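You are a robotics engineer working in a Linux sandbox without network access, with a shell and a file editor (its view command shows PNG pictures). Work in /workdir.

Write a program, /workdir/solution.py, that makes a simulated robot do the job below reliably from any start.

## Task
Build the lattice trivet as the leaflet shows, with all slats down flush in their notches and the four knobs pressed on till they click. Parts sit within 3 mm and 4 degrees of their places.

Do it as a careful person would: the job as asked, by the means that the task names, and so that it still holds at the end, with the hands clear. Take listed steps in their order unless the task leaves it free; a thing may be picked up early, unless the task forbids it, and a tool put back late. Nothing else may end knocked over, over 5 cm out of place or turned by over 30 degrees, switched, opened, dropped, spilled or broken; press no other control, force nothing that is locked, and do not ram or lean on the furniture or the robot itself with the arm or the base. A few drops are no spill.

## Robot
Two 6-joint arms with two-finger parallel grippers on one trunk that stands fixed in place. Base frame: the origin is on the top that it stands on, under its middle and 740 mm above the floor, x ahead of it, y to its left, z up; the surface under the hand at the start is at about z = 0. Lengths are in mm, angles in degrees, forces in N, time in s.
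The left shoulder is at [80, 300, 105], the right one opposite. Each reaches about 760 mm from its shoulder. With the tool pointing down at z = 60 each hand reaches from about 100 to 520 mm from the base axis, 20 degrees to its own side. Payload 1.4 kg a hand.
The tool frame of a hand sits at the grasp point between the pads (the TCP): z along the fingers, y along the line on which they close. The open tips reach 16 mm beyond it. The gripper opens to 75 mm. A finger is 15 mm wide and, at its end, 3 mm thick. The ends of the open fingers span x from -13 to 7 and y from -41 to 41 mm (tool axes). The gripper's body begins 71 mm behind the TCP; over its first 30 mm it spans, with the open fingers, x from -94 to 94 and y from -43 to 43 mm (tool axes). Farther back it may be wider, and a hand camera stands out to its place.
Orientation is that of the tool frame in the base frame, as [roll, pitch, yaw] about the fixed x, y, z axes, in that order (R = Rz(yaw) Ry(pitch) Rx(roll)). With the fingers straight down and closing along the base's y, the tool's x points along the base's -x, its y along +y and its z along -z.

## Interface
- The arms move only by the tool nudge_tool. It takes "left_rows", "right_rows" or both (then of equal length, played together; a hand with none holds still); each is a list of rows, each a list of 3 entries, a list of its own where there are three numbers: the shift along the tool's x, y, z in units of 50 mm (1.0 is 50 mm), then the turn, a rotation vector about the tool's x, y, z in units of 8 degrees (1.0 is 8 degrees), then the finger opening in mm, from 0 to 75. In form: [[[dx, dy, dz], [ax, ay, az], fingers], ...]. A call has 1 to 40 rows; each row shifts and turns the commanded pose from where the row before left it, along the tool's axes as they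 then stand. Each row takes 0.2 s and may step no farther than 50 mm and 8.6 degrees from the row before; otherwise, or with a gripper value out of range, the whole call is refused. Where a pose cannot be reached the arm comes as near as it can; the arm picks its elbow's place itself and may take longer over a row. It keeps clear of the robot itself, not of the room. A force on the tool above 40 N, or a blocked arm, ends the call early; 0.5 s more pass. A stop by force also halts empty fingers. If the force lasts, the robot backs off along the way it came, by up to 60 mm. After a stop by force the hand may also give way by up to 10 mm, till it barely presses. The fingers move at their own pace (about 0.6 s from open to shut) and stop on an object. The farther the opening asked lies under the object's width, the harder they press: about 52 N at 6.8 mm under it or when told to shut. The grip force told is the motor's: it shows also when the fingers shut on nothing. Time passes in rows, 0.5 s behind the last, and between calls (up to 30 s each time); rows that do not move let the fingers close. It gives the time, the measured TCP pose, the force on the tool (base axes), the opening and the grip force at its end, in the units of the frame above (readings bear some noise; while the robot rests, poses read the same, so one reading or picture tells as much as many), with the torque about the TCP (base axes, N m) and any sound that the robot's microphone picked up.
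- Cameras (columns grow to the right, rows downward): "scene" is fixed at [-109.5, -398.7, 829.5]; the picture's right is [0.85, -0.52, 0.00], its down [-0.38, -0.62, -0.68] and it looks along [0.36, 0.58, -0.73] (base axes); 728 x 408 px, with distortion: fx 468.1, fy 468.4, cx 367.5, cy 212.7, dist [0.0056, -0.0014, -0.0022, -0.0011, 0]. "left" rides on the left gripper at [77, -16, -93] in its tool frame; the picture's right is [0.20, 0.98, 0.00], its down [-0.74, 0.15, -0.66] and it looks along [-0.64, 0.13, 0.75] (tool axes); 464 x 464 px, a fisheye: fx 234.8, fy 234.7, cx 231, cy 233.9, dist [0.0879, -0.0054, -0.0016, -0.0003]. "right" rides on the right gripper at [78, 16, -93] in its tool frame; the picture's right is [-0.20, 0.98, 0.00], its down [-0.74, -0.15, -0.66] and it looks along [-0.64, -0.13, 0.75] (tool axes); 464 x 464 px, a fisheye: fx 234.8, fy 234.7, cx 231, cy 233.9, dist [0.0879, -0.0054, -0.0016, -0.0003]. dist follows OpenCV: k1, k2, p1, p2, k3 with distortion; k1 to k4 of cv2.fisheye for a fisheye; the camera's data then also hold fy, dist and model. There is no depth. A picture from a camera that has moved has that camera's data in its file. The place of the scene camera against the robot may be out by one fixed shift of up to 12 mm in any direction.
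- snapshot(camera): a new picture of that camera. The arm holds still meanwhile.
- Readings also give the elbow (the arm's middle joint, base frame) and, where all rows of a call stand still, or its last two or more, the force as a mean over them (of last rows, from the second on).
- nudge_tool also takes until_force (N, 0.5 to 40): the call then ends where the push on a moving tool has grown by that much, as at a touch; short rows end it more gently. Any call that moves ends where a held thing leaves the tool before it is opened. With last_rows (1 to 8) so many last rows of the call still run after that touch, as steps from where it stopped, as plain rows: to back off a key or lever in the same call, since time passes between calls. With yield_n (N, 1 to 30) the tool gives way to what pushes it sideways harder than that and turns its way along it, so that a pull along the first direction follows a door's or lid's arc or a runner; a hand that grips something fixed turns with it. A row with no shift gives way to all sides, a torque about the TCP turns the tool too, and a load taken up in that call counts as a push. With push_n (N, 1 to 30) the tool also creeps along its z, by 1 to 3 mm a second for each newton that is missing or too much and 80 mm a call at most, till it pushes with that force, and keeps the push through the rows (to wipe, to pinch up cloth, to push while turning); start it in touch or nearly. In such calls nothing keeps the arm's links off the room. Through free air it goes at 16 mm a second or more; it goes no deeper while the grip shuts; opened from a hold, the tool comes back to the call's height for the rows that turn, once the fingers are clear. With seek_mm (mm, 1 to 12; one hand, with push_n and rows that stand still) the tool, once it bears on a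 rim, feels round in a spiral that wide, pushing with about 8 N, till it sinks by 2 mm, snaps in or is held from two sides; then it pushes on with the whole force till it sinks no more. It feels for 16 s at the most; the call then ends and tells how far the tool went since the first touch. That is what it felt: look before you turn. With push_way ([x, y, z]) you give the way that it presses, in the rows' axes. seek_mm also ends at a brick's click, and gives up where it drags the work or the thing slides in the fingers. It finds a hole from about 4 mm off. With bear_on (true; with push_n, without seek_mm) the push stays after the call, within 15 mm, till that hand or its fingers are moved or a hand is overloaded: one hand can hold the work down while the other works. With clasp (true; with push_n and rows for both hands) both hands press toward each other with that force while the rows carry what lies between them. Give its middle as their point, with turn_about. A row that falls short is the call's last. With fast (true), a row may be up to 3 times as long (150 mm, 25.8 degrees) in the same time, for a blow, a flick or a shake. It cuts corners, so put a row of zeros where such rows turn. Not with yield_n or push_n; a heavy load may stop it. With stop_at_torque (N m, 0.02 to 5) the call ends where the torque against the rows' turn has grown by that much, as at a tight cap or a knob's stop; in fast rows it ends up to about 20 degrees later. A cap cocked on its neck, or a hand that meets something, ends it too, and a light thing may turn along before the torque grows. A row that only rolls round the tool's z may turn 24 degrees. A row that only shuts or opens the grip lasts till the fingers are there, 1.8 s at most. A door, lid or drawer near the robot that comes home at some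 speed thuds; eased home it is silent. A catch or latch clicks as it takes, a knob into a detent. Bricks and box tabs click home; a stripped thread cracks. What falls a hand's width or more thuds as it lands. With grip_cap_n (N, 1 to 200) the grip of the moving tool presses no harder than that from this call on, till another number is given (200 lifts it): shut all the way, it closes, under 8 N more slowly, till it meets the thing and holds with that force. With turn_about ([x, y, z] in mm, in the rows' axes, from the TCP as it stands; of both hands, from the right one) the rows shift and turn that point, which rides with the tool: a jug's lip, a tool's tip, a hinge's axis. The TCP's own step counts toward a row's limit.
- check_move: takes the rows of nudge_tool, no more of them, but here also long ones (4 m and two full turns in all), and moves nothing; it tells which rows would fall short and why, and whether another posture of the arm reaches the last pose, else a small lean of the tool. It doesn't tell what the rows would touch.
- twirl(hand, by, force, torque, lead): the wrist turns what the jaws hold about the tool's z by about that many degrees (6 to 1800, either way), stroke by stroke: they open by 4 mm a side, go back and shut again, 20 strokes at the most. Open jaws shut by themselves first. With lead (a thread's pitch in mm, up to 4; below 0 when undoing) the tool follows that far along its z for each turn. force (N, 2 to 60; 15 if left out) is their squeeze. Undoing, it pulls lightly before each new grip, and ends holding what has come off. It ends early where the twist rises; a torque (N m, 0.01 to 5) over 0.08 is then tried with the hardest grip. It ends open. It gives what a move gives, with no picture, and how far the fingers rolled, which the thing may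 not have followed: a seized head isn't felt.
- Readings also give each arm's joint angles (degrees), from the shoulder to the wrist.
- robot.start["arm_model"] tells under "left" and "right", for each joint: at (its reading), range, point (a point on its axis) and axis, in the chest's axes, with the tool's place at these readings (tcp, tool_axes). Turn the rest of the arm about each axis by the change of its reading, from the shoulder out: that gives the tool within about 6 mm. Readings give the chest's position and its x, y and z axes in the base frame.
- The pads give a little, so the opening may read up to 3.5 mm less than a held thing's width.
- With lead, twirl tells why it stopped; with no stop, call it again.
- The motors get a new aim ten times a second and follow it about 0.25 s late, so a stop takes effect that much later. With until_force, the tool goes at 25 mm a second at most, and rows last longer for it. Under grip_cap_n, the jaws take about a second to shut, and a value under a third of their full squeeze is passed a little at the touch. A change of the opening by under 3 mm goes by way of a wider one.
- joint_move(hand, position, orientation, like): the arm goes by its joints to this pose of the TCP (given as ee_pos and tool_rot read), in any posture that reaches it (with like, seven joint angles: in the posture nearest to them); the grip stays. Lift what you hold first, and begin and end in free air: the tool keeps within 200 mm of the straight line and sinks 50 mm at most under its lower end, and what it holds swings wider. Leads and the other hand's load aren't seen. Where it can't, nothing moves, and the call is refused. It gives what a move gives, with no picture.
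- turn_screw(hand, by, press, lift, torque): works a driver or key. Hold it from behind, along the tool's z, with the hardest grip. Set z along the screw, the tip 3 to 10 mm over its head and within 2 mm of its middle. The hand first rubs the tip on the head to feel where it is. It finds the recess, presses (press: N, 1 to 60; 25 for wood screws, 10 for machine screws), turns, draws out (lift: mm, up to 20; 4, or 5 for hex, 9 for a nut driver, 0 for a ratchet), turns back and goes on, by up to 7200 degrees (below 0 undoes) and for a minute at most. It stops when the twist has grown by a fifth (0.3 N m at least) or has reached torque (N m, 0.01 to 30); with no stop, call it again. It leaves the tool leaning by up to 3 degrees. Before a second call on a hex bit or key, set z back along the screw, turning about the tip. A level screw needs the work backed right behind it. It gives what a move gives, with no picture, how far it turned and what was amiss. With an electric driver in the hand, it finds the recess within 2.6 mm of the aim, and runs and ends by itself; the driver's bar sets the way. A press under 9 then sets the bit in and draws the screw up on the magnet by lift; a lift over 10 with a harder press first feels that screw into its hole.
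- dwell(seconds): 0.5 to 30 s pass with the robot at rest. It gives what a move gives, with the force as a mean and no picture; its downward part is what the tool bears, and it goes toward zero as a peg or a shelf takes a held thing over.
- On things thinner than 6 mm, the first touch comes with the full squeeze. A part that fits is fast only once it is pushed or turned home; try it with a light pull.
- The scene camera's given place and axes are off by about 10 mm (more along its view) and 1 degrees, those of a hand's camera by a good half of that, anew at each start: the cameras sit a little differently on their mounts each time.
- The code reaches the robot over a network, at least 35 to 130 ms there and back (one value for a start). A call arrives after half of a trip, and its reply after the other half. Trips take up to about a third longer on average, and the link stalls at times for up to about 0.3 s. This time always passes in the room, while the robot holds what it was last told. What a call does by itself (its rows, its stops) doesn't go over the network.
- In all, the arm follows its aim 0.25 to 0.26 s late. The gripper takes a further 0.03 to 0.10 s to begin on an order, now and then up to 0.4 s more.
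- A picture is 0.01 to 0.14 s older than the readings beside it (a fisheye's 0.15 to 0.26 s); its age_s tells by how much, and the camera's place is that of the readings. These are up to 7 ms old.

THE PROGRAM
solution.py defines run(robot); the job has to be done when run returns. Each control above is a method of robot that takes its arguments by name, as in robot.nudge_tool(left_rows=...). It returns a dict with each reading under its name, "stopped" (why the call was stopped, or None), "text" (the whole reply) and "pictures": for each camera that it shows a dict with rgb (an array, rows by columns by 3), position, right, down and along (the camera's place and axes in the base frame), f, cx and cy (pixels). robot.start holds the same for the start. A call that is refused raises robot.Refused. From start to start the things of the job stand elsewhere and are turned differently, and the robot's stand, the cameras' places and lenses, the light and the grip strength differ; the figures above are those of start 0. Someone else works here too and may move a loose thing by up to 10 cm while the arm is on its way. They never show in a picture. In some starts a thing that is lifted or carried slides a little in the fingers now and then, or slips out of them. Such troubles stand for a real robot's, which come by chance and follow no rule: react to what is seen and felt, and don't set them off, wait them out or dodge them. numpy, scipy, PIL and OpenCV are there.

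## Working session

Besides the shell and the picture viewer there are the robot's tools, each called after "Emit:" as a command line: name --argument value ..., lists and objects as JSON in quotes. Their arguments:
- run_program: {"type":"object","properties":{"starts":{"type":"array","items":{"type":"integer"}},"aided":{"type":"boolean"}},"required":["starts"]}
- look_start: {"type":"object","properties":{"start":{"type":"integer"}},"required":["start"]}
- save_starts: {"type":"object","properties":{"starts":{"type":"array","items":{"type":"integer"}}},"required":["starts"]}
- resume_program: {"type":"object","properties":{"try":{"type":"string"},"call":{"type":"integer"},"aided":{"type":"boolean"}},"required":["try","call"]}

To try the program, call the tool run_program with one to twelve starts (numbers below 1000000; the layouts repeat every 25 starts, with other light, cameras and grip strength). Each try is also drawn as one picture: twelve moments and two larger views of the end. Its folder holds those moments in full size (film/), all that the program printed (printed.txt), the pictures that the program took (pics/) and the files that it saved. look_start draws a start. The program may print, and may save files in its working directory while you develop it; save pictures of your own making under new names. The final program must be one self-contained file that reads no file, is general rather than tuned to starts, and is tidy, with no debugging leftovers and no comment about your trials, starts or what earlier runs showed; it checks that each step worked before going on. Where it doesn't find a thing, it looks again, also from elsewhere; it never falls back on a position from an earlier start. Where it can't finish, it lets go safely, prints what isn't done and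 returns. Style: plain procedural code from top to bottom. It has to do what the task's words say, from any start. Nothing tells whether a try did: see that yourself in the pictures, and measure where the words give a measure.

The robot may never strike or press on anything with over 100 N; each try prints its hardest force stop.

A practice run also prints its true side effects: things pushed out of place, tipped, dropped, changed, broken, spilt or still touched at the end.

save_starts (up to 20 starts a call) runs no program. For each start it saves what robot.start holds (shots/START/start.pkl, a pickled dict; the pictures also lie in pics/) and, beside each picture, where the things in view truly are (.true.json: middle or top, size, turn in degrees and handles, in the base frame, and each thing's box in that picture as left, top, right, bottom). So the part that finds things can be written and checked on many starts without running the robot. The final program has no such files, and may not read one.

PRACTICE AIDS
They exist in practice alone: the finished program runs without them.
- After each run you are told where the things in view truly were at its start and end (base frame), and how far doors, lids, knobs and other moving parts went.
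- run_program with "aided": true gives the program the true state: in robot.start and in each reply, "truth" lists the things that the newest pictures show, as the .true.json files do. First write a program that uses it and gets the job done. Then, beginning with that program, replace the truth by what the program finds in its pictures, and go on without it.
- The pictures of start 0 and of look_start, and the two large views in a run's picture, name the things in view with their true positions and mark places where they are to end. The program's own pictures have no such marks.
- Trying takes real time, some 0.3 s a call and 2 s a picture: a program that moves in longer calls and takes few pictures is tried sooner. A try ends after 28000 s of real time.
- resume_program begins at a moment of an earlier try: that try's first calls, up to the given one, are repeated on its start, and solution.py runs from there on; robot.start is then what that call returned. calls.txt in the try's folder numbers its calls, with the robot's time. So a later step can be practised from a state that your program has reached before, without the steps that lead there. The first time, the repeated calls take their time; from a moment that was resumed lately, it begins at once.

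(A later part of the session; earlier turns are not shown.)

```bash
cd /workdir/dev; cat p6_plan.py p8_run.py
```

```text
# ---------------------------------------------------------------- keeping clear

def hand_points(arm, opening):
    """Points on the fingers, the gripper's body and the camera, in the tool's axes."""
    fingers = [np.column_stack([x, side * y, FINGER_Z]) for side in (-1, 1)
               for x in (0 * FINGER_Z + FINGER_FRONT, FINGER_BACK)
               for y in (0 * FINGER_Z + opening / 2, FINGER_THICKNESS + opening / 2)]
    camera = grid(*[[-14, 14]] * 3) @ arm['given camera'][:3, :3].T + CAMERA_PLACE[arm['name']]
    body = grid([-94, -60, -25, 7], [-43, 0, 43], [-71, -101])
    return np.vstack([*fingers, camera, body, [[50, 0, -125], [25, 0, -150]]])


def spheres(arm, q, opening, load=None):
    """Middles and radii of spheres that cover the hand, its load, the wrist and the forearm."""
    points = hand_points(arm, opening)
    if load:
        half = LENGTH[load['kind']] / 2
        points = np.vstack([points, apply(load['pose'], grid(np.linspace(-half, half, 11), [-6, 6], [0, SLAT_HEIGHT]))])
    moves = links(arm, q)
    motor = arm['point'][4] + np.array([[-35], [-5], [25]]) * arm['axis'][4]
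    middles = [apply(moves[..., 5, :, :] @ arm['tool'], points), apply(moves[..., 3, :, :], motor),
               apply(moves[..., 2, :, :], np.linspace(arm['point'][2], arm['point'][3], 6))]
    return np.concatenate(middles, -2), np.r_[[0] * len(points), [35] * 3, [40] * 6]


def other_arm(cell, arm):
    return cell['right' if arm is cell['left'] else 'left']


def tall_boxes(cell, arm):
    """What stands around, each as a pose, a box's low and high corner and the distance to keep from it.

    While one arm works, the other one is folded.
    """
    other = other_arm(cell, arm)
    upright = [(np.eye(4), 20, 62), (np.eye(4), 900, 36), (pose(other['point'][0] * [1, 1, 0]), 400, 75)]
    return ([(cell['leaflet'] @ SHEET, *LEAFLET_BOX, 8), (tool_pose(other, FOLDED), [-94, -61, -260], [94, 61, TIP], 20)]
            + [(foot, [0, 0, 0], [0, 0, height], radius) for foot, height, radius in upright])


def low_boxes(cell, parts, margin, frame=True):
    """The same for the table and what lies on it."""
    boxes = [(np.eye(4), [-2000, -2000, -100], [2000, 2000, 0], margin)]
    boxes += [(pose(cell[name]['point'][0] * [1, 1, 0]), *BASE_PLATE, margin) for name in ('left', 'right')]
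    if frame:
        boxes += [(cell['frame'], [-FRAME_LENGTH / 2, -FRAME_WIDTH / 2, 0],
                   [FRAME_LENGTH / 2, FRAME_WIDTH / 2, trivet_height(cell)], margin)]
    for part in parts:
        half = LENGTH[part['kind']] / 2
        if part['kind'] == 'knob':
            boxes += [(part['pose'], [0, 0, half], [0, 0, half], half + margin)]
        else:
            boxes += [(part['pose'], [-half, -SLAT_WIDTH / 2, 0], [half, SLAT_WIDTH / 2, SLAT_HEIGHT], margin)]
    return boxes


def trivet_height(cell):
    return RAIL_HEIGHT + (KNOB_HEIGHT if any(kind == 'knob' for kind, _ in cell['built']) else PIN_HEIGHT)


def clearance(arm, q, opening, boxes, load=None):
    """For the arm itself and for each box, how much farther off the hand and its load keep than they have to."""
    middles, radii = spheres(arm, q, opening, load)
    middles = np.swapaxes(middles, -1, -2).copy()
    shoulder = pose(arm['point'][0] * [1, 1, 0], q[..., :1] * arm['axis'][0])
    rooms = []
    for T, low, high, margin in [(shoulder, [-30, -20, 0], [50, 20, 150], 4), *boxes]:
        into = inv(T @ pose(np.add(high, low) / 2))
        beyond = abs(into[..., :3, :3] @ middles + into[..., :3, 3:]) - np.subtract(high, low)[:, None] / 2
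        away = np.sqrt(np.square(beyond.clip(0)).sum(-2)) + beyond.max(-2).clip(None, 0)
        rooms.append((away - radii).min(-1) - margin)
    return np.stack([np.minimum(rooms[0], own_room(arm, q)), *rooms[1:]], -1)


def in_reach(arm, path):
    """Whether the robot itself agrees to a path."""
    picked = np.unique(np.linspace(0, len(path) - 1, 40).round().astype(int))
    rows = rows_for(arm, tool_pose(arm, motor_angles(arm, path[picked])))
    return 'short' not in arm['robot'].check_move(**{arm['name'] + '_rows': rows})['text']


def travel(cell, arm, T, then=None):
    """Takes the tool to pose T, if need be by way of poses nearer to the arm's base. then must be in reach from there."""
    arm['sent to'], tall = [T], tall_boxes(cell, arm)
    boxes = tall + low_boxes(cell, cell['parts'], 8, cell['frame'] is not None)
    stops, opening = [arm['goal'], solve(arm, T)[0]], max(arm['width'], arm['opening'])
    wanted = np.r_[20, [12] * len(tall), [0] * (len(boxes) - len(tall))]
    least = np.minimum(wanted, clearance(arm, np.array(stops), opening, boxes, arm['load']).min(0) - 2)
    for end in tool_pose(arm, np.array(stops)):
        azimuth = bearing(arm, end[:3, 3])
        roll = wrap(yaw_of(end) + 180 - azimuth)
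        vias = grid([azimuth, azimuth - 20, azimuth + 20], [215, 285], [end[2, 3], 125], [roll, roll / 2])
        near, spare = solve(arm, polar_pose(arm, *vias.T))
        stops += list(near[(spare > 2) & (clearance(arm, near, opening, boxes, arm['load']) >= least).all(-1)])

    @cache
    def leg(a, b):
        path = swing(arm, stops[a], stops[b])
        return path if (clearance(arm, path, opening, boxes, arm['load']) >= least).all() else None

    lengths = 25 + abs(np.array(stops)[:, None] - stops).max(-1)
    ways = [(0, *between, 1) for count in range(3) for between in permutations(range(2, len(stops)), count)]
    ways.sort(key=lambda way: lengths[way[:-1], way[1:]].sum())
    free = (way for way in ways if all(leg(*step) is not None for step in sorted(pairwise(way), key=min)))
    for way in islice(free, 8):
        path = np.vstack([leg(a, b) for a, b in pairwise(way)])
        if in_reach(arm, path if then is None else np.vstack([path, straight(arm, [T, then])])):
            return follow(arm, path)
    raise Trouble('there is no free way')


# ---------------------------------------------------------------- choosing grips

GRIP_HEIGHT = {'long': 12.5, 'pale': 18, 'red': 18, 'knob': 9.3}
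GAPE = {'long': 28, 'pale': 28, 'red': 28, 'knob': 38}
RELAY_COST = 25
CARRY_HEIGHT = 68


def raised(T, height):
    return pose([0, 0, height]) @ T


def eased(arm, T):
    """Tool pose T, shifted a little inwards if it lies at the end of the arm's reach, or outwards if close to the arm."""
    outwards = (T[..., :3, 3] - arm['point'][0]) * [1, 1, 0]
    far, (q, spare) = norm(outwards, axis=-1), solve(arm, T)
    shift = 2 * np.where(far > 350, -(5 - spare).clip(0, 12), (14 - own_room(arm, q)).clip(0, 12))
    return pose(outwards * (shift / far)[..., None]) @ T


def over(arm, T, grip):
    """The tool pose that carries a part over pose T, high enough to clear the frame even if it sags in the fingers."""
    return eased(arm, raised(T @ grip, CARRY_HEIGHT - T[..., 2, 3].mean()))


def grips_for(kind, final):
    """Tool poses in a part's axes, and what each costs. Only the final ones let the part be put into the frame."""
    leans, tilts, height = np.arange(-15, 26 if kind == 'knob' else 16, 5), [0], GRIP_HEIGHT[kind]
    offsets = {'long': {-19: 0, 19: 6}, 'knob': {0: 0}}.get(kind, {-35: 0, 1: 15})
    if not final and kind == 'knob':
        leans = np.arange(-51, 21, 3)
    elif not final:
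        leans, tilts, height = np.arange(-52, 21, 8), np.arange(-24, 25, 8), 12
        offsets = {x: abs(x) / 10 for x in ([-100, -57, -19, 19, 57, 100] if kind == 'long' else [-80, -40, 0, 40, 80])}
    x, lean, tilt = grid(list(offsets), leans, tilts).T
    nil, steep = 0 * x, np.clip(-lean / 45, 0, 1)
    upright, flat = ([1.5, 0, 12], [2.5, 0, 11]) if kind == 'knob' else ([-2.5, 0, 9], [1, 0, 11.5])
    pad = upright + steep[:, None] * np.subtract(flat, upright)
    grips = (pose(np.column_stack([x, nil, nil + height]), np.column_stack([tilt, nil, nil])) @ DOWN
             @ pose(turn=np.column_stack([nil, lean, nil])) @ inv(pose(pad)))
    return grips, np.array([offsets[offset] for offset in x]) + abs(lean) / 2 + tilt ** 2 / 12


def between_pads(kind, T):
    """The pose that the pads leave to a part which lay at T in the tool's axes before they closed."""
    pad = apply(inv(T), [[0, 0, 9]])[0, 0]
    middle = pose(KNOB_MIDDLE if kind == 'knob' else [pad, 0, SLAT_HEIGHT / 2])
    T = T @ middle
    turn = np.degrees(np.cross(T[:3, 1], [0, 1, 0])) * (kind != 'knob')
    return pose(T[:3, 3] * [1, 0, 1], turn) @ pose(turn=gap(T)[3:]) @ inv(middle)


def holds(cell, arm, kind, T, grips, low):
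    """The ways to hold a part at pose T: for each grip the cost of the best one, and the part's pose that goes with it.

    A slat is the same after half a turn, and a knob after any.
    """
    turned = T @ pose(turn=grid([0], [0], np.arange(0, 360, 6 if kind == 'knob' else 180)))
    tools = turned[:, None] @ grips
    (q, nearly, above), spare = solve(arm, np.array([tools, raised(tools, 26), over(arm, turned[:, None], grips)]))
    costs, able = np.full(tools.shape[:2], np.inf), spare.min(0) > 2
    if able.any():
        q, above, spare = q[able], above[able], (spare + [[[0]], [[0]], [[4]]]).min(0)
        room = clearance(arm, np.array([q, nearly[able], above]), GAPE[kind], tall_boxes(cell, arm)).min(0)
        near = clearance(arm, q, GAPE[kind], low)[:, 1:].min(-1)
        cost = (12 - spare[able]).clip(0) + (20 - room[:, 1:].min(-1)).clip(0)
        cost += (25 - room[:, 0]).clip(0) + 4 * (8 - room[:, 0]).clip(0)
        cost += 2 * (2 - near).clip(0) + abs(q[:, 5]) / 40 + abs(above - arm['goal']).max(-1) / 60
        for unlucky in arm['unlucky']:
            cost += 15 * (norm(gap(tools[able], unlucky) * [1, 1, 0, 1, 1, 1], axis=-1) < 25)
        costs[able] = np.where((room.min(-1) < 0) | (near < -3), np.inf, cost)
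    return costs.min(0), turned[costs.argmin(0)]


def best_grip(cell, arm, part, grips, costs):
    """The cheapest way to take a part, with costs added for the grips."""
    low = low_boxes(cell, [other for other in cell['parts'] if other is not part], 1, part['pose'][2, 3] < 4)
    cost, poses = holds(cell, arm, part['kind'], part['pose'], grips, low)
    best = np.argmin(cost + costs)
    return {'arm': arm, 'part': part, 'pose': poses[best], 'grip': grips[best], 'cost': (cost + costs)[best]}


def final_grips(cell, kind, place):
    """The grips with which a part can go to its place, and what they cost there."""
    grips, costs = grips_for(kind, True)
    return grips, costs + holds(cell, cell['left'], kind, cell['frame'] @ place, grips, low_boxes(cell, [], 1, False))[0]


def free_spots(cell, kind, near):
    """Poses for a part on bare table within easy reach, the nearest to a pose first."""
    azimuth, radius, turn = grid(np.arange(-75, 106, 6), np.arange(200, 441, 40),
                                 [0] if kind == 'knob' else [0, -30, 30, -60, 60]).T
    spots = polar_pose(cell['left'], azimuth, radius, 0, turn) @ DOWN
    bare = (cell['map'][..., CHANNEL['table']] > .6) & ~footprint(cell['frame'], FRAME_LENGTH / 2, FRAME_WIDTH / 2)
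    room = cv2.distanceTransform(bare.astype(np.uint8), cv2.DIST_L2, 3) * CELL
    spines = apply(spots, grid(np.linspace(-.5, .5, 11) * LENGTH[kind], [0], [0]))
    spots = spots[look_up(room, (spines - MAP[0, 0])[..., 1::-1] / CELL).min(1) > 24]
    return spots[np.argsort(norm(spots[:, :2, 3] - near[:2, 3], axis=1))]


def plan_put_down(cell, arm, load, place):
    """A spot for a held part from which the left hand can take it again for its place; None if there is none."""
    kind, grip = load['kind'], inv(load['pose'])
    grips, costs = final_grips(cell, kind, place)
    least, best = np.inf, None
    for spot in free_spots(cell, kind, arm['pose']):
        (cost,), (T,) = holds(cell, arm, kind, spot, grip[None], low_boxes(cell, cell['parts'], 1))
        if cost < least:
            again = best_grip(cell, cell['left'], {'kind': kind, 'pose': spot}, grips, costs - min(costs.min(), 1e3))
            if cost + min(again['cost'], 100) < least:
                least, best = cost + min(again['cost'], 100), T
        if least < 20:
            break
    return best


def plan_fetch(cell, kind, place):
    """Which part to take, with which arm and grip. A part that lies badly has to be laid elsewhere first."""
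    def doubt(arm, part):
        return -20 * (part['seen by'] == arm['name']) if 'seen by' in part else 40 * max(.8 - part['match'], 0)

    def plans_for(arm, grips, costs, final):
        return [dict(best_grip(cell, arm, part, grips, costs + doubt(arm, part)), final=final)
                for part in cell['parts'] if part['kind'] == kind]

    grips, costs = final_grips(cell, kind, place)
    plans = plans_for(cell['left'], grips, costs - min(costs.min(), 1e3), True)
    grips, costs = grips_for(kind, False)
    plans += plans_for(cell['left'], grips, costs + RELAY_COST, False)
    plans += plans_for(cell['right'], grips, costs + RELAY_COST + 8, False)
    for plan in sorted(plans, key=lambda plan: plan['cost']):
        load = {'kind': kind, 'pose': between_pads(kind, inv(plan['grip']))}
        if plan['cost'] < np.inf and (plan['final'] or plan_put_down(cell, plan['arm'], load, place) is not None):
            return plan
    raise Lost('no %s part is in sight and within reach' % kind)
# ---------------------------------------------------------------- the job

JOBS = ([('long', level(0, y, 0, SEAT_HEIGHT)) for y in LONG_SLOTS]
        + [('pale', level(x, 0, 90, SEAT_HEIGHT)) for x in SHORT_SLOTS[::2]]
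        + [('red', level(x, 0, 90, SEAT_HEIGHT)) for x in SHORT_SLOTS[1::2]]
        + [('knob', level(x, y, 0, RAIL_HEIGHT)) for x, y in PINS])
ATTEMPTS = 10


def set_up(robot):
    """Finds the leaflet in the first pictures and draws both hands away from it."""
    cell = {'left': make_arm(robot, 'left'), 'right': make_arm(robot, 'right'), 'frame': None, 'parts': [], 'built': [],
            'duds': [], 'map': np.zeros(MAP.shape[:2] + (len(COLOURS),), np.float32), 'weight': np.zeros(MAP.shape[:2] + (1,))}
    cell['leaflet'] = find_leaflet([make_view(picture, cell.get(name)) for name, picture in robot.start['pictures'].items()])
    for arm in (cell['right'], cell['left']):
        tcp = arm['pose'][:3, 3]
        azimuth = bearing(arm, tcp)
        near = polar_pose(arm, azimuth, min(distance(arm, tcp), 260), max(tcp[2], 150), wrap(yaw_of(arm['pose']) + 180 - azimuth))
        with suppress(Trouble):
            follow(arm, swing(arm, arm['goal'], solve(arm, near)[0]))
    return cell


def free_hands(cell, place):
    """Lifts the hands clear and lays down what they hold."""
    for arm in (cell['left'], cell['right']):
        if arm['load'] and not holding(arm, arm['load']['kind']):
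            arm['load'] = None
        if arm['load']:
            rise(cell, arm)
            put_down(cell, arm, place)
        elif arm['opening'] == 0 or arm['pose'][2, 3] < 120:
            let_go(cell, arm)
            look(cell, arm)


def build(cell, kind, place):
    """Brings one part to its place and checks it there. Tells whether that worked."""
    arm, left_there, trouble = cell['left'], False, None
    for _ in range(ATTEMPTS):
        try:
            if trouble:
                left_there &= not (arm['load'] and holding(arm, kind))
                free_hands(cell, place)
            if isinstance(trouble, Lost) or not arm['known']:
                survey(cell, arm)
                if not left_there and kind not in [part['kind'] for part in cell['parts']]:
                    survey(cell, cell['right'])
            trouble = None
            if not left_there:
                if not arm['load']:
                    fetch(cell, kind, place)
                turned = carry_over(cell, place)
                left_there = kind != 'knob'
                (fit_knob if kind == 'knob' else fit_slat)(cell, turned)
                left_there = True
                let_go(cell, arm)
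            if kind == 'knob' or inspect(cell, kind, place):
                cell['built'].append((kind, place))
                arm['unlucky'] = []
                return True
            left_there = False
        except (Trouble, arm['robot'].Refused) as error:
            trouble = error
            print('%s part: %s' % (kind, trouble))
            for hand in (arm, cell['right']):
                hand['unlucky'], hand['sent to'] = hand['unlucky'] + hand['sent to'], []
    return False


def withdraw(cell, arm):
    """Folds an arm away. What it still holds is set down right where it is."""
    if arm['load']:
        T = tool_pose(arm, arm['goal'])
        part = T @ arm['load']['pose']
        over_frame = (abs((inv(cell['frame']) @ part)[:2, 3]) < [FRAME_LENGTH / 2, FRAME_WIDTH / 2]).all()
        with suppress(Trouble):
            move(arm, [raised(T, RAIL_HEIGHT * over_frame - part[2, 3])], 5, False, 30)
        let_go(cell, arm)
    fold(cell, arm)


def run(robot):
    cell = set_up(robot)
    for kind, place in JOBS:
        if not build(cell, kind, place):
            break
    with suppress(Trouble, robot.Refused):
        free_hands(cell, place)
    for arm in (cell['left'], cell['right']):
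        with suppress(Trouble, robot.Refused):
            withdraw(cell, arm)
    left = [kind for kind, _ in JOBS[len(cell['built']):]]
    print('Not done: ' + ', '.join('%d %s' % (left.count(kind), kind) for kind in COUNT if kind in left) if left else 'The trivet is built.')
```

```bash
cd /workdir/dev; cat p7_steps.py
```

```text
# ---------------------------------------------------------------- looking round

def snapshot(arm):
    reply = arm['robot'].snapshot(camera=arm['name'])
    listen(arm, reply)
    return make_view(reply['pictures'][arm['name']], arm)


def without_load(view):
    """The view with the held part blanked out."""
    load, mask = view['arm']['load'], view['open'].copy()
    if load:
        half = LENGTH[load['kind']] / 2 + 2
        side = max(SLAT_WIDTH / 2, (half - 2) * (load['kind'] == 'knob')) + 1
        corners = grid(np.linspace(-half, half, 26), [-side, side], [-1, SLAT_HEIGHT + 2])
        pixels = project(view, apply(inv(view['arm']['camera']) @ load['pose'], corners)).round().astype(np.int32)
        for first in range(0, len(pixels) - 4, 4):
            cv2.fillConvexPoly(mask, cv2.convexHull(pixels[first:first + 8]), 0)
    return dict(view, open=mask, classes=view['classes'] * mask[..., None])


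def look(cell, arm):
    """A new picture from a hand, which also brings the map and the list of parts up to date."""
    view = snapshot(arm)
    add_to_map(cell, without_load(view))
    list_parts(cell)
    return view


def fold(cell, arm):
    if abs(arm['goal'] - FOLDED).max() > 8:
        travel(cell, arm, tool_pose(arm, FOLDED))


def tour(cell, arm):
    """Pictures from all round an arm's base, each time from other places."""
    stops = {'left': [(100, 0), (70, 0), (50, -80), (40, 0), (10, 0), (-20, 0), (-30, 80), (-45, 0), (-70, 0)],
             'right': [(10, 0), (33, 0), (50, -20), (68, 0), (62, 45)]}[arm['name']]
    fold(cell, other_arm(cell, arm))
    turn, farther, lean = [(0, 0, 0), (-14, 75, 14), (7, -40, 0)][arm['tours'] % 3]
    arm['tours'] += 1
    arm['opening'], views = 75, []
    for azimuth, roll in stops:
        T = polar_pose(arm, azimuth + turn, (260 if roll else 285) + farther, 150, roll, lean)
        q, spare = solve(arm, T)
        if spare > 0 and clearance(arm, q, 75, tall_boxes(cell, arm)).min() > 18:
            with suppress(Trouble):
                travel(cell, arm, T)
                views.append(snapshot(arm))
    return views


def survey(cell, arm):
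    """Maps what is round an arm and learns how its joints err; the first time also where its camera sits."""
    views, leading = tour(cell, arm), arm is cell['left']
    if len(views) < 3:
        raise Lost('the %s hand cannot look round' % arm['name'])
    if not arm['known']:
        camera, share = camera_on_hand(arm, views)
        if share < .6:
            raise Lost('the %s camera does not show its fingers' % arm['name'])
        arm['camera'] = camera
        for view in views:
            develop(view)
    if leading:
        redraw_map(cell, views, .001)
        find_frame(cell)
    frame = calibrate(cell, arm, views, 20 if leading else 6)
    if leading:
        cell['frame'], cell['leaflet'] = frame, find_leaflet(views)
    redraw_map(cell, views, .001 if leading else .03)
    arm['known'], cell['duds'] = True, []
    list_parts(cell)


def frame_near(cell, view):
    """The frame's pose as a view shows it, which is also noted; None if it is not near where it was."""
    changes = grid(*[np.arange(-9, 10, 1.5)] * 2, [-2, 2], [0], [0], np.arange(-3, 4))
    T, hits, share = locate(view, outline_of(trivet_shape(cell), spacing=3), inv(view['pose']) @ cell['frame'], changes,
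                            [4, 4, 3, 1, 1, 2])
    if hits < 100 or share < .45:
        return None
    T = view['pose'] @ T
    cell['frame'] = level(*T[:2, 3], yaw_of(T))
    return T


def see_frame(cell, view):
    """The frame's pose as a view shows it, even if it has been moved."""
    view = without_load(view)
    T = frame_near(cell, view)
    if T is None:
        add_to_map(cell, view)
        find_frame(cell)
        T = frame_near(cell, view)
    if T is None:
        raise Lost('the frame is not where it was')
    return T


def see_load(view):
    """The held part's pose; also notes how it sits in the fingers, in which it may have slid.

    How high a knob sits does not show: that is found by touch.
    """
    arm = view['arm']
    load = arm['load']
    if load['kind'] == 'knob':
        slides, spread = grid(np.arange(-12, 12.5, .5), [-.7, 0, .7], [0], [0], [0], [0]), [1.5, .4, .01, .001, .001, .001]
    else:
        shifts = np.arange(-10.5, 11, 1.5)
        slides, spread = grid(shifts, [0], shifts[:-3], [0], np.arange(-10, 11, 2), [0]), [2, .7, 2, .4, 1.5, .6]
    T = inv(arm['camera']) @ between_pads(load['kind'], load['pose'])
    T, hits, share = locate(view, part_outline(load['kind']), T, slides, spread)
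    if hits < 8 or share < .3:
        raise Trouble('the part is not in the fingers as it should be')
    load['pose'] = arm['camera'] @ T
    return view['pose'] @ T


# ---------------------------------------------------------------- taking and putting down

def holding(arm, kind):
    return -4.5 < arm['width'] - (2 * KNOB_AXES[0] if kind == 'knob' else SLAT_WIDTH) < 1.5


def rise(cell, arm):
    """Straight up, till the fingertips or the load are at the carrying height."""
    T = tool_pose(arm, arm['goal'])
    height = CARRY_HEIGHT - (T @ (arm['load']['pose'] if arm['load'] else pose([0, 0, TIP + 4])))[2, 3]
    if height > 5:
        move(arm, [raised(T, min(22, height / 2)), eased(arm, raised(T, height))], 10, slack=30)


def feel_table(arm, T, grip):
    """A knob's pose at the true height of the table, which the open fingertips touch on either side of it."""
    def tips(tool):
        return apply(tool, [[FINGER_FRONT, 0, TIP], [FINGER_BACK[0], 0, TIP]])[:, 2].min()

    move(arm, [raised(T, 20) @ grip], 10)
    move(arm, [raised(T @ grip, -8 - tips(T @ grip))], 4, False)
    return raised(T, tips(arm['pose']) - .2 - T[2, 3])


def take(cell, plan):
    """Closes in on the loose part under the hand and lifts it."""
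    arm, kind, grip = plan['arm'], plan['part']['kind'], plan['grip']
    upright = grip[2, 2] < -.9
    T = feel_table(arm, plan['pose'], grip) if kind == 'knob' and upright else raised(plan['pose'], plan['part']['height'])
    move(arm, [raised(T, 26) @ grip])
    T = measure(snapshot(arm), kind, T, 3)
    if T is None or norm(gap(T, plan['pose'])[:2]) > 20:
        raise Trouble('the %s part has gone' % kind)
    pick_up(cell, plan, T)


def pick_up(cell, plan, T):
    arm, kind, grip = plan['arm'], plan['part']['kind'], plan['grip']
    move(arm, [raised(T, 22) @ grip, T @ grip], 6)
    for _ in range(2):
        if kind == 'knob' and norm(gap(arm['pose'], T @ grip)[:3] * [.6, .6, 1]) > 1.5:
            run_up(arm, T @ grip)
    before = arm['pose']
    set_fingers(arm, 0)
    if not holding(arm, kind):
        raise Trouble('the fingers closed to %.1f mm' % arm['width'])
    arm['load'] = {'kind': kind, 'pose': between_pads(kind, inv(before) @ T)}
    cell['parts'] = [part for part in cell['parts'] if part is not plan['part']]
    paint(cell, kind, T, False)
    rise(cell, arm)


def let_go(cell, arm):
    arm['load'] = None
    if arm['opening'] == 0:
        set_fingers(arm, np.clip(arm['width'] + 17, GAPE['long'], 75))
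    rise(cell, arm)


def put_down(cell, arm, place):
    """Lays the held part on the table, where the left hand can take it well for its place."""
    for _ in range(4):
        T = plan_put_down(cell, arm, arm['load'], place)
        if T is None:
            raise Trouble('there is no free spot on the table')
        grip = inv(arm['load']['pose'])
        if norm(gap(over(arm, T, grip), arm['pose'])[:3]) < 12:
            break
        travel(cell, arm, over(arm, T, grip), T @ grip)
        with suppress(Trouble):
            see_load(look(cell, arm))
    move(arm, [over(arm, T, grip), raised(T, 26) @ grip, raised(T, 10) @ grip], 10)
    move(arm, [raised(T, -4.5) @ grip], 3, False)
    paint(cell, arm['load']['kind'], T, True)
    let_go(cell, arm)
    list_parts(cell)


def look_closely(cell, arm, part):
    """Measures a listed part from above and lists it at its true pose, or strikes it off if it is not there."""
    view, kind = look(cell, arm), part['kind']
    if norm(gap(part['pose'], cell['frame'])[:2]) < FRAME_LENGTH:
        frame_near(cell, view)

    def same(other, T):
        return other['kind'] == kind and overlap(kind, other['pose'], T)

    for guess in [other for other in cell['parts'] if same(other, part['pose'])] + [part]:
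        T = measure(view, kind, guess['pose'], 6)
        if T is not None:
            cell['parts'] = [other for other in cell['parts'] if not same(other, T)]
            cell['parts'] += [dict(part, **{'pose': level(*T[:2, 3], yaw_of(T)), 'height': T[2, 3], 'seen by': arm['name']})]
            return
        cell['duds'].append(guess['pose'])
    list_parts(cell)


def fetch(cell, kind, place):
    """Gets a part of this kind into the left hand, held so that it can go to its place."""
    for _ in range(14):
        plan = plan_fetch(cell, kind, place)
        arm = plan['arm']
        if not arm['known']:
            survey(cell, arm)
            continue
        fold(cell, other_arm(cell, arm))
        above = over(arm, plan['pose'], plan['grip'])
        way = gap(above, arm['pose'])
        if plan['part'].get('seen by') != arm['name'] or norm(way[:3]) > 30 or norm(way[3:]) > 20:
            arm['opening'] = GAPE[kind]
            travel(cell, arm, above, plan['pose'] @ plan['grip'])
            look_closely(cell, arm, plan['part'])
            continue
        take(cell, plan)
        if plan['final']:
            return
        put_down(cell, arm, place)
    raise Trouble('no %s part could be taken' % kind)


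# ---------------------------------------------------------------- fitting

ALONG_SLACK = {'long': 4, 'pale': 1.5, 'red': 1.5, 'knob': 1}


def see_both(cell, place):
    """The held part's place in the frame, and how far off that the part is, in the place's axes.

    A slat that is sunk into the frame shows badly, so it is taken to sit in the fingers as before.
    """
    arm = cell['left']
    view = snapshot(arm)
    target = see_frame(cell, view) @ place
    miss = gap(inv(target) @ view['pose'] @ inv(arm['camera']) @ arm['load']['pose'])
    if arm['load']['kind'] == 'knob' or miss[2] > 6:
        miss = gap(inv(target) @ see_load(view))
    return target, miss


def at_ends(kind, miss):
    """How far a part is off its place at the worse of its ends: across and upwards."""
    lever = np.radians(LENGTH[kind] / 2) * (kind != 'knob')
    return abs(miss[1]) + lever * abs(miss[5]), miss[2] + lever * abs(miss[4])


def bring(arm, target, shifts, pace=3):
    """Moves the held part through these shifts from its place, where it may touch."""
    return move(arm, target @ pose(shifts) @ inv(arm['load']['pose']), pace, False)


def offset_from(arm, target):
    """How far the held part is off its place, by the arm's readings."""
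    return (inv(target) @ arm['pose'] @ arm['load']['pose'])[:3, 3]


def carry_over(cell, place):
    """Carries the held part to over its place, and gives that place turned as suits the hand."""
    arm = cell['left']
    grip = inv(arm['load']['pose'])
    (cost,), (T,) = holds(cell, arm, arm['load']['kind'], cell['frame'] @ place, grip[None], low_boxes(cell, [], 1, False))
    if cost == np.inf:
        raise Trouble('the part cannot reach its place as it is held')
    travel(cell, arm, over(arm, T, grip), T @ grip)
    anchor(arm)
    return inv(cell['frame']) @ T


def line_up(cell, place, rim):
    """Holds the part a little over the rim of its place till it is in line with it."""
    arm = cell['left']
    kind = arm['load']['kind']
    for tries in range(10):
        target, miss = see_both(cell, place)
        slack = .7 + .08 * tries
        if rim + 1.5 < miss[2] < rim + 9 and at_ends(kind, miss)[0] < slack and abs(miss[0]) < slack * ALONG_SLACK[kind]:
            return target
        if norm(miss[:2]) > 35:
            raise Trouble('the frame has been moved')
        run_up(arm, target @ pose([0, 0, rim + 5]) @ inv(arm['load']['pose']))
    raise Trouble('the %s part cannot be lined up' % kind)


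def slide_into_line(cell, place, target, miss):
    """Slides a long slat along its notches till its ends are even with the frame, so that the short ones will fit."""
    aim = 0
    for tries in range(8):
        if abs(miss[0]) < .5 + .05 * tries:
            return
        aim -= .5 * miss[0] * (tries > 0)
        bring(cell['left'], target, [[aim - 7, 0, 4], [aim, 0, .5]], 2.2)
        target, miss = see_both(cell, place)


def feel_for_notches(arm, target):
    """Slides a short slat that rests on the long ones to and fro, ever farther, till it drops."""
    rest = offset_from(arm, target)[2]
    for along in (-3, 3, -6, 6, -1):
        bring(arm, target, [[along, 0, rest - 10]], 1.5)
        if offset_from(arm, target)[2] < rest - 3.5:
            break
    bring(arm, target, [offset_from(arm, target) * [1, 0, 1] - [0, 0, 1]])


def fit_slat(cell, place):
    """Lowers the held slat into its notches, deep enough to be let go."""
    arm = cell['left']
    kind = arm['load']['kind']
    for _ in range(4):
        target = line_up(cell, place, SLAT_HEIGHT)
        bring(arm, target, [[0, 0, SLAT_HEIGHT - 8]])
        if offset_from(arm, target)[2] < SLAT_HEIGHT - 3.5:
            bring(arm, target, [[0, 0, -3]])
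        target, miss = see_both(cell, place)
        if at_ends(kind, miss)[1] < SLAT_HEIGHT - 5:
            if kind == 'long':
                slide_into_line(cell, place, target, miss)
            elif miss[2] > 6:
                feel_for_notches(arm, target)
            return
        move(arm, [raised(arm['pose'], SLAT_HEIGHT + 9 - 2 * miss[2] + at_ends(kind, miss)[1])], 5, False)
    raise Trouble('the %s slat does not go into its notches' % kind)


def press_knob(cell, place, target):
    """Lowers the held knob and, if it meets its pin well, presses ever harder till it clicks.

    A knob that rests on top of the pin tells how high it sits in the fingers.
    """
    arm = cell['left']
    bring(arm, target, [[0, 0, 0]], 2)
    target, miss = see_both(cell, place)
    if miss[2] < PIN_HEIGHT - 3 or (miss[2] < PIN_HEIGHT + 1.5 and norm(miss[:2]) < 2.3):
        for depth in (10, 20, 32):
            if not arm['clicked']:
                bring(arm, target, [[0, 0, -depth]])
            if offset_from(arm, target)[2] > PIN_HEIGHT - 3:
                break
    if not arm['clicked'] and miss[2] > PIN_HEIGHT - 2:
        arm['load']['pose'] = arm['load']['pose'] @ pose([0, 0, PIN_HEIGHT - miss[2]])


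def fit_knob(cell, place):
    """Sets the held knob on its pin. It is fast once it has clicked, or if a light pull does not take it off again."""
    arm = cell['left']
    for _ in range(3):
        target = line_up(cell, place, PIN_HEIGHT)
        arm['clicked'] = False
        with suppress(Trouble):
            press_knob(cell, place, target)
        with suppress(Trouble):
            bring(arm, target, [[0, 0, offset_from(arm, target)[2] - 1]])
        if arm['clicked']:
            return
        bring(arm, target, [[0, 0, PIN_HEIGHT + 8]])
        if see_both(cell, place)[1][2] < 4:
            bring(arm, target, [[0, 0, 0]])
            return
    raise Trouble('the knob does not go onto its pin')


def see_placed(cell, view, kind, place):
    """The pose of the slat that sits at a place and how far it is off that, or None if none sits there."""
    target = see_frame(cell, view) @ place
    outline = part_outline(kind, placed(trivet_shape(cell), inv(place).round()))
    changes = grid(np.arange(-4, 5), [0], np.arange(0, 15, 2), [0], np.arange(-4, 5), [0])
    T, _, share = locate(view, outline, inv(view['pose']) @ target, changes, [2, .3, 1, .3, .5, .15])
    if share < .4 or colour_share(view, kind, T)[0] < .2:
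        return None
    return view['pose'] @ T, gap(inv(target) @ view['pose'] @ T)


def inspect(cell, kind, place):
    """Whether a slat sits right at its place, which shows best from aside. One that sits badly is taken out again."""
    arm = cell['left']
    grips, costs = final_grips(cell, kind, place)
    plan = best_grip(cell, arm, {'kind': kind, 'pose': cell['frame'] @ place}, grips, costs)
    sides = raised(plan['pose'], 45) @ plan['grip'] @ pose([[0, -45, 0], [0, 70, 0]])
    q, spare = solve(arm, sides)
    room = np.minimum(4 * spare, clearance(arm, q, GAPE[kind], tall_boxes(cell, arm)).min(-1))
    arm['opening'] = GAPE[kind]
    travel(cell, arm, sides[np.argmax(room.clip(None, 20))])
    seen = see_placed(cell, snapshot(arm), kind, place)
    if seen is None:
        return False
    T, miss = seen
    if at_ends(kind, miss)[1] < 2.5 and (kind != 'long' or abs(miss[0]) < 1.1):
        return True
    plan = best_grip(cell, arm, {'kind': kind, 'pose': T}, grips, costs)
    travel(cell, arm, over(arm, plan['pose'], plan['grip']))
    pick_up(cell, plan, plan['pose'])
    return False
```

```bash
cd /workdir/dev; cat dbg.py x_all.py build.py ed.py rl.py lg.sh tk.py
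```

```text
# ================================================================ practice only
import pickle, traceback, time, copy, builtins
np.set_printoptions(precision=2, suppress=True, linewidth=200)
LOG, DBG = [], {'clock': 0, 'n': 0, 'calls': 0, 'cell': None, 'pics': 0}
TXT = open('log.txt', 'w')


def print(*a):
    builtins.print('%4.0f c%d' % (DBG['clock'], DBG['calls']), *a, file=TXT, flush=True)


def note(tag, **kw):
    LOG.append((tag, copy.deepcopy(kw)))


def save_log():
    pickle.dump(LOG, open('log.pkl', 'wb'))


def slim(view):
    return {k: view[k] for k in ('pose', 'dist', 'model', 'f', 'fy', 'cx', 'cy', 'opening', 'id', 'read q') if k in view}


def state(cell):
    return {k: ({a: b for a, b in v.items() if a != 'robot'} if k in ('left', 'right') else v) for k, v in cell.items() if k not in ('map', 'weight')}


class Spy:
    def __init__(self, robot):
        self.robot, self.start, self.Refused = robot, robot.start, robot.Refused

    def __getattr__(self, name):
        def call(**kw):
            DBG['calls'] += 1
            if DBG['clock'] > DBG.get('limit', 1500): raise RuntimeError('time is up')
            r = getattr(self.robot, name)(**kw)
            DBG['clock'] = r.get('clock', DBG['clock'])
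            DBG['last'] = r
            if name == 'snapshot':
                p = r['pictures'][kw['camera']]
                p['id'] = DBG['pics'] = DBG['calls']
                cv2.imwrite('v%04d.png' % p['id'], p['rgb'][..., ::-1])
                if r.get('truth'): note('truth', id=p['id'], things=r['truth'])
            if name == 'check_move' and 'short' in r['text'] and not DBG.get('quiet'): print('   check:', r['text'][-200:])
            keys = set(r) - DBG.setdefault('keys', set(self.start))
            if keys: print('   KEYS', {k: str(r[k])[:80] for k in keys}); DBG['keys'] |= keys
            if r.get('stopped'): print('   STOP', r['stopped'])
            extra = [l for l in r['text'].split('\n') if any(w in l.lower() for w in ('sound', 'click', 'thud', 'heard', 'short', 'left the', 'seek', 'sank', 'slip', 'microphone'))]
            if extra and name != 'check_move': print('   TEXT', extra)
            return r
        return call


def traced(name, after):
    f = globals().get(name)
    if f is None: return

    def g(*a, **k):
        t = time.process_time()
        try:
            r = f(*a, **k)
        except Trouble as e:
            print(name, 'TROUBLE', e)
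            raise
        DBG['cpu'] = time.process_time() - t
        after(r, *a, **k)
        return r
    globals()[name] = g


def place_text(T):
    return '(%.0f,%.0f,%.0f)' % (*T[:2, 3], yaw_of(T))


def grip_text(g):
    return 'x%d/l%d' % (round((g @ [-2.5, 0, 9, 1])[0]), round(gap(inv(DOWN) @ g)[4]))


def _follow(r, arm, path, free=True):
    print('   move', len(path), 'z%.0f' % tool_pose(arm, arm['goal'])[2, 3], 'miss', gap(arm['pose'], tool_pose(arm, arm['goal'])), 'F', r[arm['name'] + '_contact_force'], 'w', arm['width'])
    note('move', id=DBG['calls'], arm=arm['name'], path=np.array(path), q=arm['q'], lag=arm['lag'], free=free)


def _fit(r, view, outline, T, spread, reaches=None):
    if 'id' in view:
        pts = outline(inv(r[0])[:3, 3])[0]
        note('fit', view=slim(view), T0=T, T=r[0], hits=r[1], share=r[2], pts=pts.astype(np.float16))
        print('      fit v%d n%d hits %d share %.2f' % (view['id'], len(pts), r[1], r[2]), gap(inv(T) @ r[0]))


def _state(r, cell, *a, **k):
    DBG['cell'] = cell
    note('state', id=DBG['calls'], cell=state(cell), map=(cell['map'] * 255).astype(np.uint8) if DBG.get('maps') else None)


def _list(r, cell):
    DBG['cell'] = cell
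    print('   parts', ' '.join('%s%s%.2f' % (p['kind'][0], place_text(p['pose']), p['match']) for p in cell['parts']), 'cpu %.1f' % DBG['cpu'])
    im = (cell['map'] @ np.array([[60, 90, 60], [255, 255, 255], [0, 255, 255], [0, 128, 255], [255, 0, 0], [0, 0, 255]], np.float32)).astype(np.uint8)
    for p in cell['parts']:
        a, b = [tuple(int(v) for v in np.round((x[:2] - MAP[0, 0, :2]) / CELL)[::-1]) for x in apply(p['pose'], [[-LENGTH[p['kind']] / 2, 0, 0], [LENGTH[p['kind']] / 2, 0, 0]])]
        cv2.line(im, a, b, (255, 0, 255), 1)
    cv2.imwrite('m%04d.png' % DBG['calls'], im[::-1, ::-1])


traced('follow', _follow)
traced('fit_outline', _fit)
traced('list_parts', _list)
traced('survey', lambda r, cell, arm: (print('KNOWN', arm['name'], arm['errors'], 'cam', gap(arm['camera'], arm['given camera']), 'frame', place_text(cell['frame']), 'leaflet', place_text(cell['leaflet']), 'cpu %.1f' % DBG['cpu']), _state(r, cell)))
traced('plan_fetch', lambda p, cell, kind, place: print('PLAN', kind, p['arm']['name'], place_text(p['pose']), grip_text(p['grip']), 'cost %.0f' % p['cost'], p['final'], 'cpu %.1f' % DBG['cpu']))
traced('take', lambda *a: None)
traced('feel_table', lambda r, arm, T, grip: print('  TABLE %.1f' % r[2, 3], 'at', place_text(r)))
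traced('press_knob', lambda r, cell, place, target: print('  PRESSED', cell['left']['clicked']))
traced('pick_up', lambda r, cell, plan, T: (print('TAKEN', plan['part']['kind'], plan['arm']['width'], gap(plan['arm']['load']['pose'], inv(plan['grip']))), _state(r, cell)))
traced('colour_share', lambda r, view, kind, T: print('      colour', kind, '%.2f seen %.2f' % r))
traced('see_both', lambda r, cell, place, *a, **k: (print('  MISS', r[1], 'frame', place_text(cell['frame']), 'load', gap(inv(cell['left']['load']['pose']), DOWN)), _state(r, cell)))
traced('see_placed', lambda r, cell, view, kind, place: (print('PLACED', kind, r and r[1]), _state(r, cell)))
traced('offset_from', lambda r, arm, target: print('  HEIGHT', r))
traced('put_down', lambda r, cell, arm, place: print('PUT'))
traced('build', lambda r, cell, kind, place: (print('BUILT' if r else 'FAILED', kind), _state(r, cell), save_log()))
traced('travel', lambda *a, **k: None)
_run = run


def run(robot):
    note('start', s=robot.start)
    try:
        (main if 'main' in globals() else _run)(Spy(robot))
    except Exception:
        print(traceback.format_exc())
    finally:
        print('END cpu %.0f' % time.process_time())
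        save_log()
DBG['limit'] = 1700
import sys,glob
parts=[open(f).read().strip('\n') for f in sorted(glob.glob('dev/p[0-9]_*.py'))]
if len(sys.argv)>1:
    parts+=[open('dev/dbg.py').read()]+[open('dev/'+f).read() for f in sys.argv[1:]]
open('solution.py','w').write('\n\n\n'.join(parts)+'\n')
def sub(f,*pairs):
    p='/workdir/dev/'+f; s=open(p).read()
    for a,b in pairs:
        assert s.count(a)>=1,(f,a); s=s.replace(a,b)
    open(p,'w').write(s)
def between(f,a,b,new):
    p='/workdir/dev/'+f; s=open(p).read(); i=s.index(a); j=s.index(b,i) if b else len(s)
    open(p,'w').write(s[:i]+new+s[j:])
# load a run's views
exec(open('dev/env.py').read())
class Run:
    def __init__(s,d):
        s.d='runs/'+d; s.LOG=pickle.load(open(s.d+'/log.pkl','rb'))
        s.states=[e for t,e in s.LOG if t=='state']; s.fits={}
        for t,e in s.LOG:
            if t=='fit': s.fits.setdefault(e['view']['id'],[]).append(e)
    def cell(s,i):
        c=[e for e in s.states if e['id']<=i]; return (c[-1] if c else s.states[0])['cell']
    def view(s,i,name='left'):
        v=dict(s.fits[i][0]['view']); v['rgb']=cv2.imread(s.d+'/v%04d.png'%i)[...,::-1].copy(); v['arm']=a=s.cell(i)[v.get('name',name)]
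        v['open']=open_pixels(v,a['camera'],v['opening']); v['classes'],v['bright']=colour_classes(v); return v
#!/bin/bash
# lg.sh RUN from to [pattern to drop] : log lines
awk -v a=$2 -v b=$3 '{c=substr($2,2)+0; if (c>=a && c<=b) print}' runs/$1/log.txt | grep -v "${4:-   move\|fit v}" | cut -c1-${W:-200}
# tk.py RUN [name] : truth of the knobs over time (only changes)
import pickle,sys
L=pickle.load(open('runs/%s/log.pkl'%sys.argv[1],'rb')); nm=sys.argv[2] if len(sys.argv)>2 else 'knob'; seen=set()
for t,e in L:
    if t=='truth':
        out=[]
        for x in e['things']:
            if nm in x['name']:
                k=(tuple(x['centre']),x['tilt'],tuple(x['size']))
                if k not in seen: seen.add(k); out.append('%s t%s y%s %s'%([int(v) for v in x['centre']],x['tilt'],int(x['yaw']),[int(v) for v in x['size']]))
        if out: print(e['id'],' | '.join(out))
```

```bash
cd /workdir; W=190 dev/lg.sh 020_start42 100 135 'zzzz' | head -90; python3 dev/tk.py 020_start42 long | head -20; python3 dev/tk.py 020_start42 frame | head
```

```text
 191 c101       fit v101 n1718 hits 951 share 0.72 [-2.57  0.65  0.59 -0.35 -0.11  0.09]
 191 c101       fit v101 n1718 hits 943 share 0.71 [ 0.42  0.66 -1.39 -0.37 -0.11  0.09]
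 191 c101       fit v101 n501 hits 104 share 0.48 [ 1.08 -0.04 -0.13 -0.05 -0.13  0.44]
 191 c101       fit v101 n501 hits 104 share 0.48 [-0.45  0.02  2.56 -0.04  0.09  0.48]
 191 c101   MISS [ 6.4  -2.   59.55  0.05 -0.69  0.51] frame (248,228,-90) load [-22.98   0.2   23.16   0.05   0.16  -0.44]
 194 c102    move 7 z57 miss [-0.38 -1.11 -1.9  -0.08  0.35 -0.17] F [0.6, 0.8, -1.5] w 11.2
 194 c103       fit v103 n1679 hits 832 share 0.73 [ 0.64 -0.05  0.49 -0.33 -0.07 -0.18]
 194 c103       fit v103 n1679 hits 837 share 0.73 [ 0.63 -0.05 -1.51 -0.32 -0.06 -0.18]
 194 c103       fit v103 n501 hits 134 share 0.62 [-0.04 -0.06 -0.1  -0.04  0.12  0.41]
 194 c103       fit v103 n501 hits 132 share 0.61 [-0.06 -0.03  1.25 -0.03  0.23  0.43]
 194 c103   MISS [ 0.5  -0.54 23.14 -0.37  0.   -0.03] frame (248,227,-90) load [-22.99   0.21  23.21   0.04   0.05  -0.41]
 197 c104    move 5 z44 miss [-0.17 -0.16 -0.21  0.01  0.26 -0.13] F [0.6, -0.9, 0.9] w 11.2
 197 c104   HEIGHT [ 0.16 -0.33 11.79]
 200 c105    move 6 z29 miss [ 0.48 -0.63  2.95 -0.19  0.05 -0.14] F [0.4, -0.9, 3.6] w 11.2
 200 c106       fit v106 n1665 hits 726 share 0.75 [ 0.31  0.74  0.57 -0.23 -0.2   0.15]
 200 c106       fit v106 n1665 hits 726 share 0.75 [ 0.31 -0.76 -1.42 -0.24 -0.21  0.15]
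 200 c106   MISS [ 0.37 -0.34 -0.03 -0.15 -0.05 -0.28] frame (249,227,-90) load [-22.99   0.21  23.21   0.04   0.05  -0.41]
 206 c108    move 7 z88 miss [ 0.17 -0.35  0.08 -0.09  0.16 -0.23] F [1.2, -1.0, -0.3] w 28.1
 208 c110    move 6 z74 miss [ 0.37 -0.24  0.04 -0.18 -0.15  0.1 ] F [-0.3, -0.3, -0.2] w 28.1
 208 c111       fit v111 n1688 hits 851 share 0.69 [-1.26 -0.4   0.21 -0.31 -0.18 -0.06]
 208 c111       fit v111 n1688 hits 852 share 0.69 [ 0.24 -0.4  -1.8  -0.33 -0.19 -0.06]
 208 c111       fit v111 n484 hits 294 share 0.65 [ 0.3  -0.09 -0.12  0.13 -0.14  0.04]
 208 c111       fit v111 n484 hits 294 share 0.65 [ 0.3  -0.09 -0.12  0.13 -0.14  0.04]
 208 c111       colour long 0.84 seen 0.89
 208 c111 PLACED long [ 0.3  -0.09 -0.12  0.13 -0.14  0.04]
 208 c111 BUILT long
 208 c111 PLAN long left (260,520,85) x-19/l0 cost 6 True cpu 0.3
 217 c113    move 30 z90 miss [-0.17  1.42  0.97  0.45  0.06 -0.01] F [-0.2, -0.7, 0.7] w 28.1
 217 c114    parts l(260,522,85)0.74 l(298,510,90)0.69 p(185,20,175)0.84 p(278,-25,0)0.63 p(350,-68,178)0.62 r(245,70,2)1.02 r(185,-145,162)0.70 k(335,470,0)1.32 k(335,390,0)1.31 k(418,532,0
 217 c114       fit v114 n522 hits 294 share 0.75 [-1.14  1.12 -0.2  -0.07  0.13  0.54]
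 217 c114       fit v114 n522 hits 292 share 0.74 [-0.15  0.13 -0.25 -0.06  0.13  0.54]
 217 c114       colour long 0.76 seen 1.00
 217 c114 PLAN long left (261,523,85) x-19/l0 cost -19 True cpu 0.2
 221 c115    move 6 z47 miss [-0.53  0.76  0.98  0.37  0.17 -0.18] F [0.0, -0.3, 0.3] w 28.1
 221 c116       fit v116 n512 hits 274 share 0.68 [-0.61  0.89  0.5   0.01 -0.11  0.58]
 221 c116       fit v116 n512 hits 276 share 0.69 [ 0.39  0.88  0.51  0.   -0.1   0.59]
 221 c116       colour long 0.71 seen 0.77
 225 c117    move 7 z22 miss [-0.17  1.03  0.15  0.26  0.27 -0.18] F [-0.1, 1.1, 0.6] w 28.1
 229 c119    move 8 z90 miss [-0.53  1.   -1.39  0.06  0.28 -0.08] F [2.5, 1.1, 1.2] w 11.3
 229 c119 TAKEN long 11.3 [ 1.1   0.    0.23  0.    0.24 -0.  ]
 238 c121    move 34 z90 miss [ 7.13 -0.09  0.67  0.4  -2.29  0.65] F [1.7, -0.5, 1.4] w 11.1
 238 c123       fit v123 n1984 hits 84 share 0.05 [-0.41  1.32  1.38 -0.23 -0.68  0.31]
 238 c123       fit v123 n1887 hits 74 share 0.05 [ 0.95 -0.    1.28 -0.73 -0.22 -0.89]
 238 c123       fit v123 n1933 hits 90 share 0.07 [ 1.08  0.5   2.32 -0.69 -0.12  0.71]
 238 c123       fit v123 n1959 hits 131 share 0.09 [-0.51 -0.22 -1.43  0.48  0.14 -0.37]
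 238 c123 see_both TROUBLE the frame is not where it was
 238 c123 long part: the frame is not where it was
 250 c126    move 38 z90 miss [-1.32 -0.08 -0.95  0.33  0.58  0.11] F [0.3, -0.8, -0.6] w 11.1
 250 c127    parts l(298,512,90)0.62 p(185,20,175)0.84 p(278,-25,0)0.63 p(350,-68,178)0.62 r(245,70,2)1.02 r(185,-145,162)0.70 k(335,390,0)1.29 k(335,470,0)1.27 k(418,532,0)1.25 k(388,592,0)
 250 c127       fit v127 n501 hits 81 share 0.37 [ 0.37  0.   -2.29 -0.1  -0.58 -0.82]
 250 c127       fit v127 n505 hits 124 share 0.52 [-0.19 -0.85 -1.62 -0.44  1.16 -0.47]
 256 c128    move 12 z35 miss [-0.83  2.19  0.94  0.43  0.2   0.19] F [-1.0, -0.7, 2.4] w 11.1
 259 c129    move 5 z21 miss [-1.07  2.05  9.71  0.57  0.15  0.17] F [-1.6, -0.7, 13.2] w 11.1
 264 c131    move 8 z88 miss [-1.3   0.95 -0.28  0.43  0.2   0.09] F [0.5, 1.1, 0.9] w 27.8
 264 c131    parts l(185,458,110)1.10 l(298,512,90)0.62 p(185,20,175)0.84 p(278,-25,0)0.63 p(350,-68,178)0.62 r(245,70,2)1.02 r(185,-145,162)0.70 k(335,390,0)1.29 k(335,470,0)1.27 k(418,532,
 264 c131 PUT
 269 c133    move 12 z150 miss [ 0.21 -0.18  2.45  0.25  0.05  0.13] F [0.1, 2.1, 1.7] w 74.7
7 [116, 527, 10] t0 y-87 [250, 12, 20] | [207, 530, 10] t0 y-89 [250, 12, 20] | [255, 523, 10] t0 y-94 [250, 12, 20] | [292, 512, 10] t0 y-90 [250, 12, 20]
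43 [186, 231, 76] t1 y-89 [250, 12, 20]
45 [187, 228, 41] t1 y-89 [250, 12, 20]
47 [185, 228, 38] t1 y-89 [250, 12, 20]
49 [185, 228, 46] t1 y-89 [250, 12, 20]
51 [186, 228, 41] t1 y-90 [250, 12, 20]
56 [187, 227, 29] t5 y-89 [250, 12, 20]
58 [186, 228, 57] t5 y-89 [250, 12, 20]
60 [187, 230, 41] t1 y-89 [250, 12, 20]
62 [186, 228, 42] t1 y-89 [250, 12, 20]
64 [187, 228, 43] t1 y-89 [250, 12, 20]
69 [186, 227, 58] t5 y-89 [250, 12, 20]
75 [186, 227, 41] t1 y-89 [250, 12, 20]
77 [186, 229, 41] t2 y-89 [250, 12, 20]
79 [188, 227, 41] t2 y-89 [250, 12, 20]
82 [187, 227, 18] t0 y-89 [250, 12, 20]
84 [188, 227, 18] t0 y-89 [250, 12, 20]
101 [222, 222, 77] t1 y91 [250, 12, 20]
103 [223, 227, 41] t0 y91 [250, 12, 20]
106 [223, 227, 18] t0 y91 [250, 12, 20]
7 [242, 228, 18] t0 y-90 [250, 200, 36]
82 [241, 228, 18] t0 y-89 [250, 200, 36]
123 [177, 188, 18] t0 y-111 [250, 200, 36]
502 [178, 193, 18] t0 y-110 [250, 200, 36]
504 [181, 205, 18] t0 y-110 [250, 200, 36]
506 [181, 208, 18] t0 y-110 [250, 200, 36]
522 [181, 209, 18] t0 y-110 [250, 200, 36]
```

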